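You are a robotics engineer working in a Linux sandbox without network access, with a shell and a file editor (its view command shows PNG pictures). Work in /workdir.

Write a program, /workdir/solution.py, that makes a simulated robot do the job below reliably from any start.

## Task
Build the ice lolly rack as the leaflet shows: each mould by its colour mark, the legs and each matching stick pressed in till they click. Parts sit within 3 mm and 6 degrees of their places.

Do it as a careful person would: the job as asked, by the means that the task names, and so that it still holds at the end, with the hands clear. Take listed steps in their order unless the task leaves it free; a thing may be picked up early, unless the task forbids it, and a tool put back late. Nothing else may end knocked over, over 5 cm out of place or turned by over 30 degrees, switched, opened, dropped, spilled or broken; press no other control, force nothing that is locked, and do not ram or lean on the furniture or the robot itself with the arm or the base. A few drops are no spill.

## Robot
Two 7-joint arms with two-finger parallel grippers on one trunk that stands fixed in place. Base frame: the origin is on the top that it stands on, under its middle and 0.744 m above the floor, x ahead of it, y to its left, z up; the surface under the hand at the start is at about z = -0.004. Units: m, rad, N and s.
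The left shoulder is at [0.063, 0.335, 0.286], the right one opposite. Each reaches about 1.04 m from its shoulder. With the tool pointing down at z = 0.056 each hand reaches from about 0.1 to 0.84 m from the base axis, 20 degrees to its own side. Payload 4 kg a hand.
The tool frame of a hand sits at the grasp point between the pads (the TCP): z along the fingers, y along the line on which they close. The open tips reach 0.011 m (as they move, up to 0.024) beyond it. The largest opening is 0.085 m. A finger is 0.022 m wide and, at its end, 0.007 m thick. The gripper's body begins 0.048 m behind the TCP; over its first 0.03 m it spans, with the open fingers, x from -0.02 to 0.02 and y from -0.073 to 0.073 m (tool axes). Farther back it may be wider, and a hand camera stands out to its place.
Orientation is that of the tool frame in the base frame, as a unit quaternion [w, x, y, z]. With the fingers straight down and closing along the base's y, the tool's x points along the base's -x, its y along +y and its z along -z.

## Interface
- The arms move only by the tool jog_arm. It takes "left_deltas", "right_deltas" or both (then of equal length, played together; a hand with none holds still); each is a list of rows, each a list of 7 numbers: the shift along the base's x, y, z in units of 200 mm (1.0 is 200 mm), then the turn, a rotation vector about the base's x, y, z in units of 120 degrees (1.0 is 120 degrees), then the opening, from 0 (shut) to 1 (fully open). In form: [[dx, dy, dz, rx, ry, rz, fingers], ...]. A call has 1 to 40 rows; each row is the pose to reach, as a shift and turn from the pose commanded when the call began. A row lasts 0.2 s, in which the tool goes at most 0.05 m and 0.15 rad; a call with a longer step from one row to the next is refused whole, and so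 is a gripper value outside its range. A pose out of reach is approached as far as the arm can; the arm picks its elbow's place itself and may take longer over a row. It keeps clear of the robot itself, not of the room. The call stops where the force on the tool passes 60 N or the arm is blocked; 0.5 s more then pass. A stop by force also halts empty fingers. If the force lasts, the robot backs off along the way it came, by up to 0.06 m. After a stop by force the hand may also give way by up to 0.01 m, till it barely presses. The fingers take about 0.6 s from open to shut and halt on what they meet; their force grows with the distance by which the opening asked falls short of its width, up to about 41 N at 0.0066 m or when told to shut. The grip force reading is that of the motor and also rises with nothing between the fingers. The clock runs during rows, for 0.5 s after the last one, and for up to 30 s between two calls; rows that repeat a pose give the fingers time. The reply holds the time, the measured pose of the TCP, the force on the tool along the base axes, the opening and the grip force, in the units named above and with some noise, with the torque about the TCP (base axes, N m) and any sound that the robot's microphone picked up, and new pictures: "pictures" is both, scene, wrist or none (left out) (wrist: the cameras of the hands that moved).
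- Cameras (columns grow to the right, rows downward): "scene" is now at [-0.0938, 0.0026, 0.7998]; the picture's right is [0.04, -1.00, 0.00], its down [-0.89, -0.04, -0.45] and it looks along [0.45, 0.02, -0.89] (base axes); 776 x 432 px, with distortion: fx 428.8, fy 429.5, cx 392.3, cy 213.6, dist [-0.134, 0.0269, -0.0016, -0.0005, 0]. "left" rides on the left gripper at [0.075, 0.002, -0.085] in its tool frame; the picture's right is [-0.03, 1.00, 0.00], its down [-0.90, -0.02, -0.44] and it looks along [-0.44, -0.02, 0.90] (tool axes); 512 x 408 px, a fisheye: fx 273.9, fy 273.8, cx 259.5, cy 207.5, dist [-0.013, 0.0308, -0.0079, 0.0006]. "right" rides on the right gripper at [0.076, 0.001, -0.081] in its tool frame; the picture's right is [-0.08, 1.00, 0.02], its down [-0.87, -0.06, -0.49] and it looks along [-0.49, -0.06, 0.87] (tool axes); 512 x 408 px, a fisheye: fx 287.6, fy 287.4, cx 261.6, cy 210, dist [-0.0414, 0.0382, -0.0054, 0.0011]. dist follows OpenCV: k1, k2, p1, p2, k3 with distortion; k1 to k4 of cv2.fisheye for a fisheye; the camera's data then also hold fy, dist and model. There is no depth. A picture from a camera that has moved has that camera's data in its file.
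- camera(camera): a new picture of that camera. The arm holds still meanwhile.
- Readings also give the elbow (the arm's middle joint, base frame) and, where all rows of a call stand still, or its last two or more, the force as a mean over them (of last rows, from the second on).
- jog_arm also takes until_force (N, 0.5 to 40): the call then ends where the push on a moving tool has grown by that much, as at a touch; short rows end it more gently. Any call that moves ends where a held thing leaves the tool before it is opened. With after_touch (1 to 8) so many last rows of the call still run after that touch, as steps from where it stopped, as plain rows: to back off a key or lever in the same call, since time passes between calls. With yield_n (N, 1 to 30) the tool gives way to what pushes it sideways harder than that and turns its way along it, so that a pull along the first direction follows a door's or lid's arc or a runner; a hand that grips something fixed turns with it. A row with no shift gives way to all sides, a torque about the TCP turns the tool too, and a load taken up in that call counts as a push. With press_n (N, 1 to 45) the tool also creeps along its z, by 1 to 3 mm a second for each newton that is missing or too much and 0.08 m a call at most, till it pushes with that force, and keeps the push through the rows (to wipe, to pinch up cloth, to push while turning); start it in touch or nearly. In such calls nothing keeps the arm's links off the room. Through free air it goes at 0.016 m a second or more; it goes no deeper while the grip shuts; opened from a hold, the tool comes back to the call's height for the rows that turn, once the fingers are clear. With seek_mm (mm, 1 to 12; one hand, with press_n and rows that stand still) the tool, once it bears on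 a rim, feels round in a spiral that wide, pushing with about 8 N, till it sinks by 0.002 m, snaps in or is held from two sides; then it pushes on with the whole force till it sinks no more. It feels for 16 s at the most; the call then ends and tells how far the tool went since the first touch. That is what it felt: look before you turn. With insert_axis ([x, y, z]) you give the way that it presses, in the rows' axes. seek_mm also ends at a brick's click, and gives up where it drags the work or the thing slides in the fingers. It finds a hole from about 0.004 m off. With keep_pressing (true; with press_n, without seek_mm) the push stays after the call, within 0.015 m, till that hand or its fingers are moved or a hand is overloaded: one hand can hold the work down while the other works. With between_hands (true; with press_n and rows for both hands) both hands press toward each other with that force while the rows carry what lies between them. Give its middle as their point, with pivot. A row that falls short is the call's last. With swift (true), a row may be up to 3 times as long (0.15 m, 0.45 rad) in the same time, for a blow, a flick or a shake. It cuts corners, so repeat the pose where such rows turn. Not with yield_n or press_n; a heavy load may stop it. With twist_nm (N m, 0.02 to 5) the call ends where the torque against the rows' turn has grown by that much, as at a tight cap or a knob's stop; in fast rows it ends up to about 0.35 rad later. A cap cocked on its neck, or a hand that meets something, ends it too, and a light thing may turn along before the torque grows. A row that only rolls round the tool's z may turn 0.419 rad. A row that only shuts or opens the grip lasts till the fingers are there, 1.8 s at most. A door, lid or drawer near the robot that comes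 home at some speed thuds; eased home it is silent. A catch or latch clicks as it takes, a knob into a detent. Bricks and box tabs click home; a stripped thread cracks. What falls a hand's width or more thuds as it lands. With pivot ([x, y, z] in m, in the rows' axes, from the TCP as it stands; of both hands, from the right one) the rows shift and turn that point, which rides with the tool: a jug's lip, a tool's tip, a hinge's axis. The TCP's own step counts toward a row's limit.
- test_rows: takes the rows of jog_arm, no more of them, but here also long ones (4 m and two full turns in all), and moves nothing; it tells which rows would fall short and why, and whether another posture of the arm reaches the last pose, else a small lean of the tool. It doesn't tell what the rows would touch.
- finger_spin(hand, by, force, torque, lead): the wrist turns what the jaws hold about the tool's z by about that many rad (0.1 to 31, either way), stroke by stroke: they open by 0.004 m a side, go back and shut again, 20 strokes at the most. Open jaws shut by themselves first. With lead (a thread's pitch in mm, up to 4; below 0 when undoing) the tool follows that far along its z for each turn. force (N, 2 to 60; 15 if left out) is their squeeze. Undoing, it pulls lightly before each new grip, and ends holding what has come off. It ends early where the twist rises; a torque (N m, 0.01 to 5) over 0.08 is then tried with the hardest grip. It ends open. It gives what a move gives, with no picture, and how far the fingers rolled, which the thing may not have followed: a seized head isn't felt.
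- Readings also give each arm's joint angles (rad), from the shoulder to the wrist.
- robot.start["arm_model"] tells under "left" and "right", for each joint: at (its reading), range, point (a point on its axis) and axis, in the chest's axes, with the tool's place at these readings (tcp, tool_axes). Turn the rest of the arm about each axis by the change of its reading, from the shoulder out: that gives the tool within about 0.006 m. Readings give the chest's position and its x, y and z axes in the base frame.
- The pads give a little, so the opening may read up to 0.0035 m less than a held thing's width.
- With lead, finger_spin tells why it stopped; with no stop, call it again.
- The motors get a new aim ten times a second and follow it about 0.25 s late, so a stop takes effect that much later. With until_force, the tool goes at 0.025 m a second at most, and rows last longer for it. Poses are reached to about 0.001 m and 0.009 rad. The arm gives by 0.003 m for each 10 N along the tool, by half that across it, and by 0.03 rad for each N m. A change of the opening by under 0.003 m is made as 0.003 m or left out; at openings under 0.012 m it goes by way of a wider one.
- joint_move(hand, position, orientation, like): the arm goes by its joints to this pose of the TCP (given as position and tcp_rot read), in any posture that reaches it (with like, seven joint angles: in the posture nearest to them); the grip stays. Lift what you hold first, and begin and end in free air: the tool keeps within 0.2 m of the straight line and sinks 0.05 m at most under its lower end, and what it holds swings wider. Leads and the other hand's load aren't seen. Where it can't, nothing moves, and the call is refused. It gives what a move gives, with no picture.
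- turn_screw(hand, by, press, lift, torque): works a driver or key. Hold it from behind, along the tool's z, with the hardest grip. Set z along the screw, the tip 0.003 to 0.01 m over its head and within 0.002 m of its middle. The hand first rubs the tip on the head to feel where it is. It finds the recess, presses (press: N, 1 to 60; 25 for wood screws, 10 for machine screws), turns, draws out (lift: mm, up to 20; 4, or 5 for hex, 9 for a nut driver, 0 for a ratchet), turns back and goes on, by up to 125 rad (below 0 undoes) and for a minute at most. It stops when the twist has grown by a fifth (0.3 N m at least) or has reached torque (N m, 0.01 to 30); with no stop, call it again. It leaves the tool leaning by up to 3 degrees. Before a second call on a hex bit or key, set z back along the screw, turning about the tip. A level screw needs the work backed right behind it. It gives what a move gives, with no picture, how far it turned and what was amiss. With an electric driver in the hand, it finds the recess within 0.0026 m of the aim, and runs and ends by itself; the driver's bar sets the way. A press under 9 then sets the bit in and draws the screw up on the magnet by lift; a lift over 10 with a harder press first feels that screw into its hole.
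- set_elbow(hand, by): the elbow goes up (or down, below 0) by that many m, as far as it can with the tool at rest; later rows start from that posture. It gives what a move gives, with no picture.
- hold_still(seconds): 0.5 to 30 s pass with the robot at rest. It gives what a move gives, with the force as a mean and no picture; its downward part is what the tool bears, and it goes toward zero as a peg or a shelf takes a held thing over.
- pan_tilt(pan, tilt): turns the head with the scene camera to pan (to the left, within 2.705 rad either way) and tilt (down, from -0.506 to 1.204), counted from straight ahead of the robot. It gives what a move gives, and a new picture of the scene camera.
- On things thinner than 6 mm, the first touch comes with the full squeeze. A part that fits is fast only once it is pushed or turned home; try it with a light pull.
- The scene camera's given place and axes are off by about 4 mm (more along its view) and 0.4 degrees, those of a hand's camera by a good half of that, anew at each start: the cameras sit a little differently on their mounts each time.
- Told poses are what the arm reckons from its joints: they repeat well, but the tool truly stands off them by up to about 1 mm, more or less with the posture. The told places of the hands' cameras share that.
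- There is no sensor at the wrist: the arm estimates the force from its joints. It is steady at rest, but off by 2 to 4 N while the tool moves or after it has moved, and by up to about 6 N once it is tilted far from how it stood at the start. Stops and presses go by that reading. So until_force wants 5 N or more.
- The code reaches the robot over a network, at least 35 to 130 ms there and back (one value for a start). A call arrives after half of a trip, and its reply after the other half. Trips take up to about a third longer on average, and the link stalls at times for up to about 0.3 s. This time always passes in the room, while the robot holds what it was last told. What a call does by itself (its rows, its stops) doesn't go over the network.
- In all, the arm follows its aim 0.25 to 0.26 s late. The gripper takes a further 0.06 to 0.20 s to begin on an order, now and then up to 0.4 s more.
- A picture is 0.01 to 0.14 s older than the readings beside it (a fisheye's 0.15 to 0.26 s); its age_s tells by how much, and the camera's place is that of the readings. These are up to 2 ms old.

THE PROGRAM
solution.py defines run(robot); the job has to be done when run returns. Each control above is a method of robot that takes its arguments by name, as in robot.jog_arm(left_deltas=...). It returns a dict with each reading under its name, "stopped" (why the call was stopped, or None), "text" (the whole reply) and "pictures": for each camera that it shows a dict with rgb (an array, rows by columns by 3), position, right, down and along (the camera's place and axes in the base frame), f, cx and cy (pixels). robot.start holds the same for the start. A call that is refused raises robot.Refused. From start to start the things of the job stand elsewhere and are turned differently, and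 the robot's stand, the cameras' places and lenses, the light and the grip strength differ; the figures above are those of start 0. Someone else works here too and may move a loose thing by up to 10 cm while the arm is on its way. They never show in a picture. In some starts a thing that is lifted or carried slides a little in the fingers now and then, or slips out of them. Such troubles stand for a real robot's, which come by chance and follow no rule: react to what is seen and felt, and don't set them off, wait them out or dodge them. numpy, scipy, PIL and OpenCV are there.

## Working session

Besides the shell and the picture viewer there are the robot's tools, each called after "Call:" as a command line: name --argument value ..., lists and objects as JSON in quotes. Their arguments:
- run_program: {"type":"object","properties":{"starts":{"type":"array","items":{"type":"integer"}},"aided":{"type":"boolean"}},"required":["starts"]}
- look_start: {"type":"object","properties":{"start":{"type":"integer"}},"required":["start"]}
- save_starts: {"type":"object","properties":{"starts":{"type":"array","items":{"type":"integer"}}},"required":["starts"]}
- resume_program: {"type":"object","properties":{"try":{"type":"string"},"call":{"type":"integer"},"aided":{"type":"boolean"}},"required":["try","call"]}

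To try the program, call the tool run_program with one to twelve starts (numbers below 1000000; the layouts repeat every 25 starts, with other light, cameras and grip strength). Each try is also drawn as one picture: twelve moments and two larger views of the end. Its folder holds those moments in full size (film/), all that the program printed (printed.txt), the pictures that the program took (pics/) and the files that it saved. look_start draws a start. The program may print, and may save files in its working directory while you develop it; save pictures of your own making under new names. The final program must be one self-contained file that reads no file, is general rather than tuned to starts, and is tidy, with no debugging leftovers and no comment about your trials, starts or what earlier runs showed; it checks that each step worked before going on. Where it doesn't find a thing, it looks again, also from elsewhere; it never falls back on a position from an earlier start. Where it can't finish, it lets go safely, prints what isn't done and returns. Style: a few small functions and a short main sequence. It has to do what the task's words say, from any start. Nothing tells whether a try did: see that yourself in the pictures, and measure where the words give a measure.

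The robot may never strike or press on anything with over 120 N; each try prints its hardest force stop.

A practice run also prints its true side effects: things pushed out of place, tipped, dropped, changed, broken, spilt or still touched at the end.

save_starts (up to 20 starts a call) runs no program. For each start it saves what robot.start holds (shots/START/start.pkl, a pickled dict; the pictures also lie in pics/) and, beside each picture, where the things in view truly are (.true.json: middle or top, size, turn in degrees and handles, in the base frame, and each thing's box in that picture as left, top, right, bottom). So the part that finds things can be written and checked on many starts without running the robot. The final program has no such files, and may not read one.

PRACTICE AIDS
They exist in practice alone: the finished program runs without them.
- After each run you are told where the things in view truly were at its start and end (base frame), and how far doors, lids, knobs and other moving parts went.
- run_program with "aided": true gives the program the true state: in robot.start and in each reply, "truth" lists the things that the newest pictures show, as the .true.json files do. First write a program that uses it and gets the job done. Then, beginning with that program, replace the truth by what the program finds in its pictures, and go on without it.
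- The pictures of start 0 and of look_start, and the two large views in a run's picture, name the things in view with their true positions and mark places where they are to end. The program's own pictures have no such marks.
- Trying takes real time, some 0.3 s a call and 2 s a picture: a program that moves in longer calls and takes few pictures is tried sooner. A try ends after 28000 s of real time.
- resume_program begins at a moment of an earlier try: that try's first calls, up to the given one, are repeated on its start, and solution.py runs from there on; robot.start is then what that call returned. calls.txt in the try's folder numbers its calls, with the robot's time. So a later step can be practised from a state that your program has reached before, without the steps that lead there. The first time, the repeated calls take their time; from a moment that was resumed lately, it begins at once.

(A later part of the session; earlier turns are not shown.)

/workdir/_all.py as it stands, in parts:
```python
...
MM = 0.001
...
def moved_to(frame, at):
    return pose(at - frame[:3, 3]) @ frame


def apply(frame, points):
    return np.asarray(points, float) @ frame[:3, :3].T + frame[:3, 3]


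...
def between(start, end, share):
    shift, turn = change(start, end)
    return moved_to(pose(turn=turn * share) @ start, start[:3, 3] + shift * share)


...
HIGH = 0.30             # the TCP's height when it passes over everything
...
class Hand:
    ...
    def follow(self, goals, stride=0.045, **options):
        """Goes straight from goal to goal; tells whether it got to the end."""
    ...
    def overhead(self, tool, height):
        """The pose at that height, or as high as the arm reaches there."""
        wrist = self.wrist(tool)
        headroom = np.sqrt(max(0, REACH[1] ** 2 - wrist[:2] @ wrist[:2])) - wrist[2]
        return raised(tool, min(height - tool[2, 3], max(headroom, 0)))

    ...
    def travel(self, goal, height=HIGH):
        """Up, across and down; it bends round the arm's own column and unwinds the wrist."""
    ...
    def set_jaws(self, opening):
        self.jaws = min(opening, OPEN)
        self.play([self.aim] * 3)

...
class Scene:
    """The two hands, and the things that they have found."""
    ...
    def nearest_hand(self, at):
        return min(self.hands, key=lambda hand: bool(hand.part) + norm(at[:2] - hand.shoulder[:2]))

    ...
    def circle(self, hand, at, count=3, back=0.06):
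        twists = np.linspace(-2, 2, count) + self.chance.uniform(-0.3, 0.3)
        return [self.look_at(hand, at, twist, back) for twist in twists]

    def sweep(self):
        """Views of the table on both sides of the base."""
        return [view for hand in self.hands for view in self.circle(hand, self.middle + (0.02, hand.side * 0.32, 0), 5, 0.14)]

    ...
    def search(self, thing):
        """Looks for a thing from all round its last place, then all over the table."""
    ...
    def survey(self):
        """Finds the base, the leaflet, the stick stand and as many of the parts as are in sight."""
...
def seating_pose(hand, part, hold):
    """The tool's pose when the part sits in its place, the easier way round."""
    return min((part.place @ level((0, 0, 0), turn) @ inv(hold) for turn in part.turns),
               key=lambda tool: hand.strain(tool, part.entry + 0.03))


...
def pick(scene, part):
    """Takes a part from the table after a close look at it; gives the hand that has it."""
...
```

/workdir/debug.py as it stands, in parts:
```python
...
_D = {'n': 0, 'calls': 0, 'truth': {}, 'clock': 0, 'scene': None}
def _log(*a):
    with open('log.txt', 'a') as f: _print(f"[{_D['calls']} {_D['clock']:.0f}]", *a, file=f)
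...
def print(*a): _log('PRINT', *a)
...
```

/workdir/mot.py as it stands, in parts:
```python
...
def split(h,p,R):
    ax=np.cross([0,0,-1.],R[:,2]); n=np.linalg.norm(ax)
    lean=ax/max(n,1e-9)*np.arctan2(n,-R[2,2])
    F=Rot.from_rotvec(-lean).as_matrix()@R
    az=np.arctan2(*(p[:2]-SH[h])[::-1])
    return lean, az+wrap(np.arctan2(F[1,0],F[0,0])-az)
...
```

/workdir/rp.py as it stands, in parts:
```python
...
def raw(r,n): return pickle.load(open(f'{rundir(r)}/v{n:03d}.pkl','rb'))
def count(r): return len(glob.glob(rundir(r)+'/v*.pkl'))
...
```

View /workdir/v/m.png

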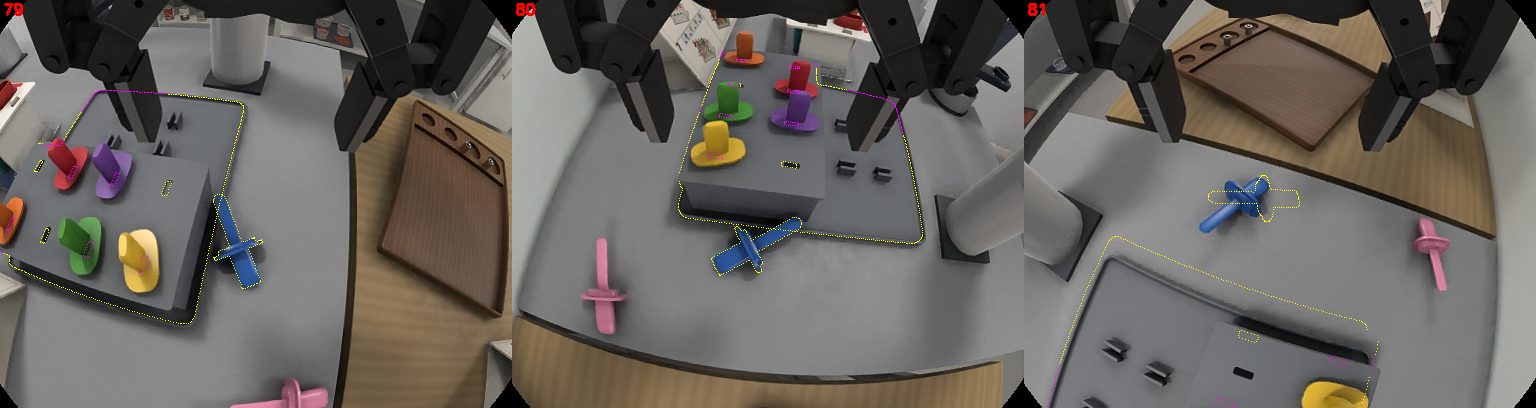

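```bash
cd /workdir && cat > gp.py <<'E'
import sys,glob,re
for f in sorted(sum([glob.glob(f'runs/{r}_start*/log.txt') for r in sys.argv[1:]],[])):
    L=open(f).read().split('\n'); last=None
    for i,l in enumerate(L):
        if '  grip ' in l and 'NONE' not in l: last=l
        if ('grasped' in l or 'fingers missed' in l or 'in the way' in l) and last and (' carry ' in last or ' pass ' in last):
            after=[x for x in L[i+1:i+6] if 'PRINT' in x]
            m=re.search(r'grip (.*?) (left|right) .*tilt ([\d.]+)\) w ([\d.]+) cost ([\d.]+) crowd ([\d.]+) out (\[.*?\]) \S+ (\w+) at (\[.*?\])',last)
            if m.group(8)=='pass' and 'grasped' in l and not after and abs(float(l.split()[-3])*1e3-float(m.group(4)))<2: continue
            print(f[5:17],l.split()[0],*m.groups(),'|',l.split()[-3] if 'grasped' in l else 'MISS', after[0][10:60] if after else '')
E
python gp.py 025 027 028
```

```text
025_start114 [452 teal stick left 180.0 22.5 4.69 0.61 [43. 22.] carry [ 0. -3. 29.] | 0.0243 
025_start114 [614 blue stick left 167.4 14.6 2.43 0.00 [0. 0.] carry [ -1. -10. -50.] | 0.0141 
025_start114 [742 pink stick left 180.0 55.9 3.21 0.00 [ -0. -10.] carry [ -3. -13.   9.] | 0.0557 
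025_start114 [864 orange stick left 180.0 14.5 0.23 0.01 [0. 0.] pass [ -0.  -9. -40.] | 0.0144  PRINT the orange stick slipped out of the fingers
025_start114 [897 orange stick left 167.4 14.6 2.01 0.09 [ 26. -15.] pass [  1.  -4. -49.] | MISS 
025_start114 [910 orange stick left 167.4 14.6 2.04 0.35 [30.  0.] pass [  1.  -9. -47.] | MISS 
025_start114 [923 orange stick left 167.4 14.6 2.33 0.10 [ 26. -15.] pass [  1.  -9. -47.] | MISS 
025_start114 [938 orange stick left 180.0 14.4 2.33 0.00 [ 15. -26.] carry [  0.  -9. -36.] | 0.0141 
025_start200 [99 pink stick left 180.0 60.0 2.44 0.01 [-40.   0.] carry [  0. -14.   9.] | 0.0595 
025_start200 [171 orange stick left 154.8 62.0 3.19 0.02 [0. 0.] carry [ -9. -16.  21.] | 0.0601 
025_start200 [554 blue stick left 167.4 15.3 0.71 0.01 [-25. -43.] pass [  1. -10. -45.] | 0.0148  PRINT the blue stick is caught; trying again
025_start200 [573 blue stick left 167.4 15.3 0.47 0.01 [-17. -10.] pass [  1. -10. -40.] | 0.0044 
025_start200 [833 yellow stick left 180.0 15.0 3.07 0.00 [  28. -101.] carry [  0.  -9. -51.] | 0.0148 
025_start200 [878 yellow stick left 180.0 15.2 0.23 0.01 [0. 0.] pass [  0.  -9. -40.] | MISS 
025_start201 [515 purple stick left 180.0 20.4 3.05 0.07 [ 5. -9.] carry [-0. -5. 33.] | 0.022 
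025_start201 [613 pink stick left 180.0 65.1 3.19 0.10 [-9. -5.] carry [-16. -18. -19.] | 0.0493  PRINT the pink stick is caught; trying again
025_start201 [633 pink stick left 180.0 65.2 3.72 0.19 [-10. -17.] carry [-12. -19. -17.] | 0.0651 
025_start206 [623 purple stick left 167.4 77.5 3.53 0.17 [ 52. -30.] carry [-11. -21. -25.] | 0.0759 
025_start207 [180 pink stick left 167.4 66.1 3.45 0.18 [0. 0.] carry [  8. -17. -19.] | 0.0428 
025_start207 [544 purple stick left 180.0 13.0 2.33 0.00 [9. 5.] carry [  0.  -9. -37.] | 0.0128 
025_start208 [470 teal stick left 180.0 23.0 2.32 0.01 [50. -0.] carry [ 0. -9. 29.] | 0.0248 
025_start208 [733 yellow stick left 180.0 75.3 2.95 0.03 [0. 0.] carry [ 10. -22. -21.] | 0.0759 
025_start215 [130 pink stick left 180.0 52.5 2.19 0.07 [0. 0.] carry [ -1. -14.   4.] | MISS 
025_start215 [145 pink stick left 180.0 52.5 2.21 0.00 [0. 0.] carry [ -0. -10.  13.] | 0.0525 
025_start215 [564 blue stick left 180.0 67.8 3.02 0.01 [-20.   0.] carry [ -9. -19. -21.] | 0.0683 
025_start215 [830 yellow stick left 180.0 52.6 2.26 0.00 [ 35. -20.] carry [ -1. -13.   9.] | 0.0525 
025_start217 [472 blue stick left 180.0 57.3 2.17 0.00 [0. 0.] carry [ -1. -13.  13.] | 0.0563 
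025_start217 [597 pink stick left 180.0 72.8 2.89 0.03 [-9. -5.] carry [ 13. -21. -20.] | 0.072 
025_start217 [720 orange stick left 167.4 14.6 0.55 0.00 [0. 0.] pass [ -1.  -9. -30.] | 0.004 
025_start219 [398 teal mould left 180.0 34.2 2.03 0.00 [0. 0.] carry [ 11.  -0. -17.] | MISS 
025_start219 [430 teal mould left 180.0 34.2 2.05 0.00 [0. 0.] carry [  7.  -0. -31.] | MISS 
025_start219 [445 teal mould left 180.0 34.5 2.06 0.00 [0. 0.] carry [ 13.  -0. -21.] | 0.0252 
025_start219 [489 teal mould left 167.4 23.8 0.39 0.00 [0. 0.] pass [ 12.  -0. -78.] | 0.0144 
025_start219 [528 teal mould left 167.4 23.9 0.38 0.00 [0. 0.] pass [ 10.  -0. -72.] | 0.0144 
025_start219 [568 teal mould left 180.0 24.9 0.55 0.00 [0. 0.] pass [ 13.   1. -67.] | 0.0148  PRINT the teal mould cannot be stood up; trying a
025_start219 [606 teal mould left 167.4 22.2 0.64 0.00 [0. 0.] pass [ 11.   0. -93.] | 0.0144 
025_start219 [643 teal mould left 180.0 25.8 0.70 0.00 [0. 0.] pass [ 12.  -0. -57.] | MISS 
025_start219 [659 teal mould left 180.0 23.3 0.83 0.01 [0. 0.] pass [ 10.   0. -77.] | 0.0144 
025_start219 [698 teal mould left 167.4 22.1 0.70 0.00 [0. 0.] pass [ 10.   0. -92.] | 0.0144 
025_start219 [738 teal mould left 167.4 22.8 0.94 0.00 [0. 0.] pass [ 11.  -0. -82.] | 0.0144 
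025_start219 [776 teal mould left 167.4 25.5 0.61 0.00 [0. 0.] pass [ 16.  -1. -63.] | 0.0144  PRINT the teal mould cannot be stood up; trying a
025_start219 [813 teal mould left 180.0 25.8 0.71 0.00 [0. 0.] pass [ 11.   0. -57.] | MISS 
025_start220 [508 blue stick left 180.0 53.8 2.14 0.00 [0. 0.] carry [  1. -14.   3.] | 0.0533 
025_start220 [658 pink stick left 141.5 7.7 4.11 0.31 [-20.   0.] carry [-7.  9. -1.] | 0.0086 
025_start222 [97 pink stick right 180.0 23.3 4.79 1.28 [-35. -20.] carry [ 0. -4. 32.] | 0.0252 
025_start222 [572 purple stick left 167.4 60.4 4.33 0.00 [50. -0.] carry [  7. -14.  25.] | 0.0588 
027_start203 [518 blue stick left 180.0 21.9 2.23 0.00 [0. 0.] carry [ 1. -8. 27.] | 0.0235 
027_start203 [792 yellow stick left 180.0 21.9 2.31 0.00 [0. 0.] carry [-0. -8. 28.] | 0.0235 
027_start205 [207 orange stick left 180.0 15.1 2.79 0.61 [0. 0.] carry [  0.  -9. -55.] | 0.0148 PRINT the orange stick slipped out of the fingers;
027_start205 [556 blue stick left 180.0 23.6 2.15 0.00 [0. 0.] carry [ 1. -9. 28.] | 0.0255 
027_start205 [653 purple stick left 180.0 60.2 2.24 0.00 [35. 20.] carry [  1. -14.   9.] | 0.0596 
027_start205 [746 pink stick left 180.0 23.6 2.41 0.14 [-26.  15.] carry [  1. -10.  29.] | MISS 
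027_start205 [761 pink stick left 167.4 60.2 2.48 0.02 [-26.  15.] carry [  1. -14.   8.] | 0.0596 
027_start209 [182 pink stick right 167.4 14.8 2.90 0.00 [-10.   0.] carry [ -0.  -9. -29.] | 0.0144 
027_start209 [224 orange stick left 180.0 76.7 2.99 0.08 [0. 0.] carry [ 17. -20. -28.] | 0.076 
027_start209 [561 blue stick left 180.0 23.1 2.51 0.21 [-5.  9.] carry [-0. -9. 30.] | 0.0248 
027_start212 [533 pink stick right 180.0 73.1 3.73 0.02 [0. 0.] carry [ 10. -20. -22.] | 0.0729 
027_start213 [491 teal stick left 180.0 56.4 2.47 0.01 [26. 15.] carry [  1. -15.  -4.] | 0.0564 
027_start213 [672 pink stick left 167.4 56.4 3.80 0.12 [-50.  -0.] carry [ 1. -7. 11.] | 0.0564 
027_start219 [721 yellow stick left 167.4 15.0 1.92 0.92 [ 35. -20.] pass [ -0.  -9. -24.] | MISS 
027_start219 [736 yellow stick left 180.0 59.7 2.31 0.00 [ 35. -20.] carry [ -1. -14.   9.] | 0.0596 
027_start220 [139 pink stick left 180.0 55.7 3.61 0.15 [-20.   0.] carry [-11. -15.  26.] | 0.054 
027_start220 [610 blue stick left 180.0 53.8 2.14 0.00 [0. 0.] carry [ -1. -14.   3.] | 0.0533 
027_start224 [176 orange stick left 180.0 23.3 2.29 0.00 [0. 0.] carry [-0. -9. 27.] | 0.0253 
027_start224 [537 purple stick left 180.0 59.4 2.33 0.00 [35. 20.] carry [  1. -15.   9.] | 0.0589 
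028_start300 [96 pink stick left 180.0 59.9 2.55 0.03 [-50.  -0.] carry [  0. -14.   9.] | 0.0595 
028_start300 [138 orange stick left 167.4 61.0 3.07 0.09 [0. 0.] carry [  6. -16.  15.] | 0.0592 
028_start300 [214 leg right 142.2 48.9 5.44 0.08 [0. 0.] carry [ 35. -19.   0.] | MISS 
028_start301 [539 purple stick left 180.0 53.6 3.29 0.01 [ 5. -9.] carry [  7. -13.  23.] | 0.052  PRINT the purple stick is caught; trying again
028_start301 [638 pink stick left 180.0 65.5 3.33 0.16 [-9. -5.] carry [-12. -20. -16.] | 0.0296 
028_start306 [567 purple stick left 167.4 77.1 3.46 0.12 [50.  0.] carry [-12. -22. -25.] | 0.076 
028_start306 [791 yellow stick left 167.4 15.0 0.83 0.00 [0. 0.] pass [  0.  -9. -40.] | MISS 
028_start306 [821 yellow stick left 180.0 15.0 0.94 0.00 [0. 0.] pass [  0.  -9. -40.] | 0.0147  PRINT the yellow stick slipped out of the fingers
028_start306 [857 yellow stick left 180.0 15.1 2.05 0.01 [0. 0.] carry [ -1. -10. -29.] | 0.0147 
028_start308 [317 leg left 142.2 43.0 7.98 3.02 [0. 0.] carry [-36. -20.   7.] | MISS 
028_start314 [451 teal stick left 167.4 57.7 6.35 0.00 [46. 12.] carry [-0. -5. 12.] | 0.0573 
028_start314 [556 blue stick left 180.0 14.6 2.09 0.00 [0. 0.] carry [ -1.  -9. -45.] | 0.0144 
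028_start314 [687 pink stick left 180.0 73.2 3.00 0.10 [-9. -5.] carry [-13. -22. -20.] | 0.0724 
028_start316 [133 pink stick left 180.0 53.0 3.42 0.00 [0. 0.] carry [  8. -12.  24.] | 0.0511 
028_start316 [508 blue stick left 180.0 20.3 2.90 0.04 [-5.  9.] carry [ 0. -5. 32.] | 0.022 
028_start316 [815 orange stick left 180.0 66.7 3.35 0.10 [ -0. -10.] carry [ -5. -18. -18.] | 0.0661 
028_start316 [916 yellow stick left 180.0 13.2 2.10 0.03 [0. 0.] carry [ -2. -10. -40.] | 0.0129 
028_start317 [485 blue stick left 180.0 56.8 2.13 0.02 [0. 0.] carry [  0. -13.   8.] | 0.0564 
028_start317 [617 pink stick left 180.0 72.4 3.08 0.02 [-10. -17.] carry [ 12. -21. -20.] | 0.0719 
028_start317 [746 orange stick left 167.4 14.4 1.04 0.69 [0. 0.] pass [  1.  -9. -41.] | 0.004 
028_start318 [479 blue stick left 180.0 13.4 2.07 0.01 [0. 0.] carry [ -0.  -9. -40.] | 0.0132 
028_start318 [695 orange stick left 167.4 68.4 3.20 0.13 [0. 0.] carry [-11. -19. -22.] | 0.0683 
028_start322 [143 pink stick right 167.4 59.2 4.11 0.23 [-30. -52.] carry [ -0. -10.   1.] | 0.0587 
028_start322 [599 purple stick left 167.4 60.4 3.88 0.12 [43. 25.] carry [  3. -14.  22.] | 0.0584 
028_start322 [817 yellow stick left 167.4 76.1 3.19 0.05 [0. 0.] carry [ 11. -22. -22.] | 0.0459 
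028_start323 [137 pink stick left 180.0 58.0 2.97 0.05 [-9. -5.] carry [ -6. -15.  17.] | 0.0563 
028_start323 [575 blue stick left 167.4 72.6 3.10 0.01 [0. 0.] carry [-10. -20. -22.] | 0.0403 
```

```bash
cd /workdir && grep -h "leg FALLEN" runs/0{1,2}*/log.txt | grep -v "0.0s" | awk '{print}' | sed 's/.*sup/sup/' | cut -c1-130 | awk -F'err' '{split($2,a,/[][]/); split(a[2],e," "); d=sqrt(e[1]^2+e[2]^2); if (d<20) print "TRUE",$0; else n++} END {print n,"false"}'; grep -c "slipped" runs/02[5-8]*/log.txt | grep -v ":0"; grep -h "slipped" runs/0{1,2}*/log.txt | sed 's/.*PRINT//' | sort | uniq -c
```

```text
TRUE sup 0.87 seen 148 (378.5,299.7,13.3 yaw 151.2 tilt 82.7) err [ 1.4  1.8 -0.8] dyaw -0.8 truetilt 82 age 0 1.0s
TRUE sup 0.49 seen 110 (337.8,234.6,15.2 yaw -4.0 tilt 95.4) err [ -0.7  -4.7 -19.4] dyaw 8.0 truetilt 27 age 0 0.8s
23 false
runs/025_start114/log.txt:1
runs/025_start206/log.txt:2
runs/025_start219/log.txt:1
runs/026_start220/log.txt:1
runs/027_start203/log.txt:1
runs/027_start205/log.txt:3
runs/028_start300/log.txt:1
runs/028_start306/log.txt:1
runs/028_start321/log.txt:1
runs/028_start323/log.txt:1
      1  the blue mould slipped out of the fingers; trying again
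      1  the green mould slipped out of the fingers; trying again
      5  the leg slipped out of the fingers; trying again
      2  the orange stick slipped out of the fingers; trying again
      1  the pink mould slipped out of the fingers; trying again
      2  the plate slipped out of the fingers; trying again
      1  the purple mould slipped out of the fingers; trying again
      2  the purple stick slipped out of the fingers; trying again
      1  the yellow stick slipped out of the fingers; trying again
```

```bash
cd /workdir && for f in runs/0{1,2}*/log.txt; do grep -B8 "slipped" $f | grep "grasped\|left the tool\|slipped\|LINE_UP\|HAND_OVER\|LAY_DOWN" | sed "s|^|${f:5:12} |" | cut -c1-150; done | sed 's/F \[.*open//; s/the held thing left the tool//' | grep -v PRINT
```

```text
016_start101 [44 646]   grasped purple stick 0.0218 expected 0.0204
016_start101 [46 650]    left {} pos [0.5463, 0.4489, 0.0932]  0.0 heard None 
019_start114 [95 228]   grasped plate 0.0061 expected 0.0062
019_start114 [96 229]    left {} pos [0.1992, -0.0756, 0.1124]  0.0 heard None 
021_start122 [467 1116]   grasped purple stick 0.0139 expected 0.0227
021_start122 [470 1121]    left {} pos [0.4854, 0.4063, 0.1985]  0.0 heard None 
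025_start114 [864 1764]   grasped orange stick 0.0144 expected 0.0145
025_start114 [867 1770] HAND_OVER
025_start114 [870 1776]    left {} pos [0.4398, 0.0066, 0.3131]  0.0 heard thud 
025_start206 [101 211]   grasped leg 0.0064 expected 0.0064
025_start206 [102 213]    left {} pos [0.2407, 0.3743, 0.1514]  0.0 heard None 
025_start206 [388 774]   grasped pink mould 0.0271 expected 0.0277
025_start206 [390 777] LINE_UP right
025_start206 [391 779]    right {} pos [0.4033, -0.0435, 0.3003]  0.0 heard thud 
025_start219 [144 290]   grasped leg 0.0064 expected 0.0064
025_start219 [146 293] LINE_UP left
025_start219 [149 300]    left {} pos [0.3113, 0.1975, 0.2999]  0.0 heard thud 
026_start220 [254 513]   grasped plate 0.0058 expected 0.0058
026_start220 [255 515]    right {} pos [0.0861, -0.5535, 0.1165]  0.0 heard None 
027_start203 [278 564]   grasped purple mould 0.0255 expected 0.0259
027_start203 [280 567] LINE_UP right
027_start203 [286 579]    right {'until_force': 8} pos [0.4106, 0.1104, 0.1391]  0.0 heard None 
027_start205 [96 201]   grasped leg 0.0064 expected 0.0065
027_start205 [97 202]    left {} pos [0.2868, 0.1061, 0.1519]  0.0 heard None 
027_start205 [207 436]   grasped orange stick 0.0148 expected 0.0151
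027_start205 [210 441]    left {} pos [0.5077, -0.0633, 0.3008]  0.0 heard thud 
027_start205 [301 613]   grasped blue mould 0.0277 expected 0.028
027_start205 [302 615]    right {} pos [0.4643, -0.5217, 0.1714]  0.0 heard None 
028_start300 [182 393]   grasped leg 0.0063 expected 0.0064
028_start300 [186 402]    right {} pos [0.3305, -0.4969, 0.3298]  0.0 heard thud 
028_start306 [821 1690]   grasped yellow stick 0.0147 expected 0.015
028_start306 [823 1694]    left {} pos [0.4349, 0.7239, 0.122]  0.0 heard None 
028_start321 [462 917]   grasped green mould 0.0256 expected 0.0261
028_start321 [464 920] LINE_UP right
028_start321 [469 930]    right {'until_force': 8} pos [0.3504, -0.259, 0.1354]  0.0 heard None 
028_start323 [179 370]   grasped leg 0.0061 expected 0.006
028_start323 [180 372]    left {} pos [0.2372, 0.273, 0.1546]  0.0 heard None 
```

```bash
cd /workdir && cat > sl.py <<'E'
# in-hand slides: difference between believed and true centre of the held part at each view
from rp import *
for d in sorted(sum([glob.glob(f'runs/{r}_start*') for r in sys.argv[1:]],[])):
    r=d[5:]; out=[]
    for n in range(18,count(r)+1):
        P=raw(r,n); st=P['state']; H=st['hands'][P['hand']]
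        if H['part'] is None or not P['truth']: continue
        name,F,_=st['things'][H['part']]; s=st['size']
        c={'leg':-37.5,'plate':9,'mould':-50,'stick':-10.5}[name.split()[-1]]*s*MM
        ts=[t for t in P['truth'] if name in t['name']]
        if not ts: continue
        c=apply(F,(0,0,c)); t=min(ts,key=lambda t:norm(c-t['centre'])); e=(t['centre']-c)*1e3
        if norm(e)>4.5: out.append(f"v{n} {name} {e.round()} t{t.get('tilt')}")
    print(r,out)
E
python sl.py 025 026 027 028
```

```text
025_start114 ['v20 leg [ 1.  0. -6.] t0', 'v32 plate [ 0. -1. -6.] t0', 'v124 orange stick [ -1.   0. -11.] t0', 'v128 yellow stick [-1.  0. -6.] t1']
025_start200 []
025_start201 []
025_start206 ['v106 yellow stick [-1.  0. -5.] t0']
025_start207 []
025_start208 []
025_start215 []
025_start217 []
025_start219 ['v31 leg [ 1. -3. -6.] t0']
025_start220 ['v57 yellow mould [-2. -0.  4.] t4']
025_start222 []
025_start224 ['v34 leg [11. -1. 12.] t49']
026_start202 []
026_start203 []
026_start204 []
026_start205 []
026_start209 []
026_start210 []
026_start211 []
026_start212 ['v20 leg [ 1.  0. -6.] t0']
026_start213 []
026_start219 ['v28 leg [ -1.   2. -25.] t1', 'v29 leg [ -1.  -5. -24.] t11', 'v30 leg [  3.  -6. -23.] t12', 'v31 leg [  2.  -6. -23.] t12', 'v32 leg [  4.  -7. -23.] t13', 'v33 leg [  4.  -7. -23.] t14', 'v34 leg [  4.  -8. -23.] t14', 'v35 leg [  4.  -7. -23.] t15', 'v36 leg [  4.  -7. -24.] t15', 'v37 leg [  2.  -9. -24.] t15']
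026_start220 []
026_start224 []
027_start202 []
027_start203 ['v23 leg [ 1. -0. -7.] t0']
027_start204 []
027_start205 []
027_start209 []
027_start210 []
027_start211 []
027_start212 []
027_start213 []
027_start219 []
027_start220 ['v58 orange mould [-3. -0.  4.] t5', 'v66 green mould [-2. -0.  4.] t4']
027_start224 []
028_start300 []
028_start301 []
028_start306 []
028_start308 ['v23 leg [ -9.   0. -27.] t7']
028_start314 []
028_start315 []
028_start316 []
028_start317 []
028_start318 []
028_start321 []
028_start322 []
028_start323 []
```

```bash
cd /workdir && cat build.sh res.sh off.sh ed.py; cat dev.py | head -50; ls
```

```text
cd /workdir
python - "$@" <<'P'
import glob,sys
src='\n\n'.join(open(f).read() for f in sorted(glob.glob('/workdir/p[0-9]_*.py')))
if len(sys.argv)>1: src+='\n\n'+''.join(open('/workdir/'+f+'.py').read() for f in sys.argv[1:])
open('/workdir/solution.py','w').write(src)
compile(src,'solution.py','exec')
P
cd /workdir; echo "{\"run\":\"$1\",\"view\":$2}" > res.json; sh build.sh debug res; python -c "
import pickle;print('call',pickle.load(open('runs/$1/v%03d.pkl'%$2,'rb'))['call'])"
# off.sh script starts... : runs script on two cores
s=$1; shift; a=""; b=""; k=0; for x in "$@"; do if [ $((k%2)) = 0 ]; then a="$a $x"; else b="$b $x"; fi; k=$((k+1)); done
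python -c "import dev"; (OMP_NUM_THREADS=1 python $s $a > a.txt 2>&1 & OMP_NUM_THREADS=1 python $s $b > b.txt 2>&1; wait); for f in a.txt b.txt; do if grep -q Traceback $f; then tail -7 $f; else grep -v REACH $f; fi; done
def sub(f,a,b):
    import glob
    f=glob.glob('/workdir/'+f+'*.py')[0]; s=open(f).read()
    assert s.count(a)==1,(f,s.count(a),a); open(f,'w').write(s.replace(a,b))
def cut(f,a,b,new):
    import glob; f=glob.glob('/workdir/'+f+'*.py')[0]; s=open(f).read(); i=s.index(a); j=len(s) if b is None else s.index(b,i); open(f,'w').write(s[:i]+new+s[j:])
import glob,pickle,sys,time,os
src=''.join(open(f).read()+'\n\n' for f in sorted(glob.glob('/workdir/p[0-9]_*.py')))
if open('/workdir/_all.py').read()!=src: open('/workdir/_all.tmp%d'%os.getpid(),'w').write(src); os.replace('/workdir/_all.tmp%d'%os.getpid(),'/workdir/_all.py')
from _all import *
np.set_printoptions(suppress=True,precision=4,linewidth=200)
def load(f): return pickle.load(open(sorted(glob.glob(f))[0],'rb'))
def told(P):
    T=np.eye(4); T[:3,:3]=Rotation.from_matrix(np.column_stack([P['right'],P['down'],P['along']])).as_matrix(); T[:3,3]=P['position']; return T
def tool(P):
    T=np.eye(4); T[:3,3],T[:3,:3]=P['tool']; return T
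def draw(view,items,scale=2,gain=130):
    i=cv2.resize(np.clip(view.rgb*gain,0,255).astype(np.uint8)[...,::-1],None,fx=scale,fy=scale,interpolation=cv2.INTER_CUBIC).copy()
    for shape,frame in items:
        p=apply(frame,shape.outline(apply(inv(frame),view.frame[:3,3]))[0]); uv=view.project(p); ok=view.sees(p,uv)
        for (u,v),k in zip((uv+0.5)*scale-0.5,ok):
            if abs(u)<5000 and abs(v)<5000: cv2.circle(i,(int(round(u)),int(round(v))),1 if scale>1.5 else 0,(0,255,255) if k else (255,0,255),-1)
    return i
def sheet(ims,cols,out='v/m.png'):
    h=max(i.shape[0] for i in ims); w=max(i.shape[1] for i in ims); M=np.zeros(((len(ims)+cols-1)//cols*h,cols*w,3),np.uint8)
    for k,i in enumerate(ims): M[k//cols*h:k//cols*h+i.shape[0],k%cols*w:k%cols*w+i.shape[1]]=i if i.ndim==3 else i[...,None]
    cv2.imwrite(out,M)
def label(i,t): i=np.ascontiguousarray(i); cv2.putText(i,str(t),(3,14),0,0.5,(0,0,255),2); return i
GOOD=[s for s in range(100,125) if s not in (114,117,122)]
__pycache__
_all.py
a.txt
b.txt
bak
basecases.pkl
body.py
both.sh
brief.py
build.sh
colstat.py
debug.py
dev.py
dry.py
ds.py
e1.py
e2.py
e3.py
e4.py
ed.py
fix_ba.pkl
geo.py
gp.py
lg.sh
montage.py
mot.py
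mv.py
off.sh
p1_core.py
p2_search.py
p3_things.py
p4_hand.py
p5_scene.py
p6_grips.py
p7_job.py
pics
res.json
res.py
res.sh
rp.py
runs
shapes0.py
shots
show.py
sl.py
solution.py
st.py
start0
sv
sv.py
t1.py
t10.py
t11.py
t12.py
t13.py
t14.py
t15.py
t16.py
t17.py
t18.py
t19.py
t2.py
t20.py
t21.py
t22.py
t23.py
t23.txt
t24.py
t25.py
t26.py
t27.py
t28.py
t29.py
t3.py
t30.py
t31.py
t32.py
t33.py
t34.py
t35.py
t4.py
t5.py
t6.py
t7.py
t8.py
t9.py
truth.py
v
x1.py
x2.py
xp.py
```

```bash
cd /workdir && cat > xd.py <<'E'
def _run(robot):
    scene = Scene(robot)
    scene.survey()
    rng = np.random.default_rng(int(abs(scene.middle[0] * 1e7)))
    for part in scene.legs + [scene.plate]:
        try:
            hand = pick(scene, part)
            goal = hand.overhead(seating_pose(hand, part, hand.hold), HIGH)
            share = rng.uniform(0, 1); start = hand.aim
            mid = moved_to(goal if share > .5 else start, between(start, goal, share)[:3, 3])
            hand.travel(mid)
            hand.part = None; hand.jaws = 0.02
            hand.follow([moved_to(mid, between(start, goal, min(1.0, share + .4))[:3, 3])], 0.03)
            hand.set_jaws(0.03)
            at = part.frame[:3, 3].copy(); part.frame = None
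            _log('DROP', part.name, _D['n'] + 1, at)
            scene.circle(hand, at); scene.sweep()
            ts = [t for h in scene.hands for t in (h.reply.get('truth') or []) if part.name in t['name']] or [t for t in _D['truth'].values() if part.name in t['name']]
            ts = [t for t in ts if all(norm(np.subtract(t['centre'], c)) > 0.003 for c in _D.setdefault('done', []))]
            t = min(ts, key=lambda t: (t.get('tilt', 0) < 5 and part.name == 'leg', norm(np.subtract(t['centre'], at)[:2])))
            _D['done'].append(t['centre']); _log('TRUE', _D['n'] + 1, t)
            c = np.array(t['centre']); scene.circle(scene.nearest_hand(c), c)
        except Exception as e:
            _log('FAILED', repr(e))
E
sh build.sh debug xd
```

```text
(no output)
```

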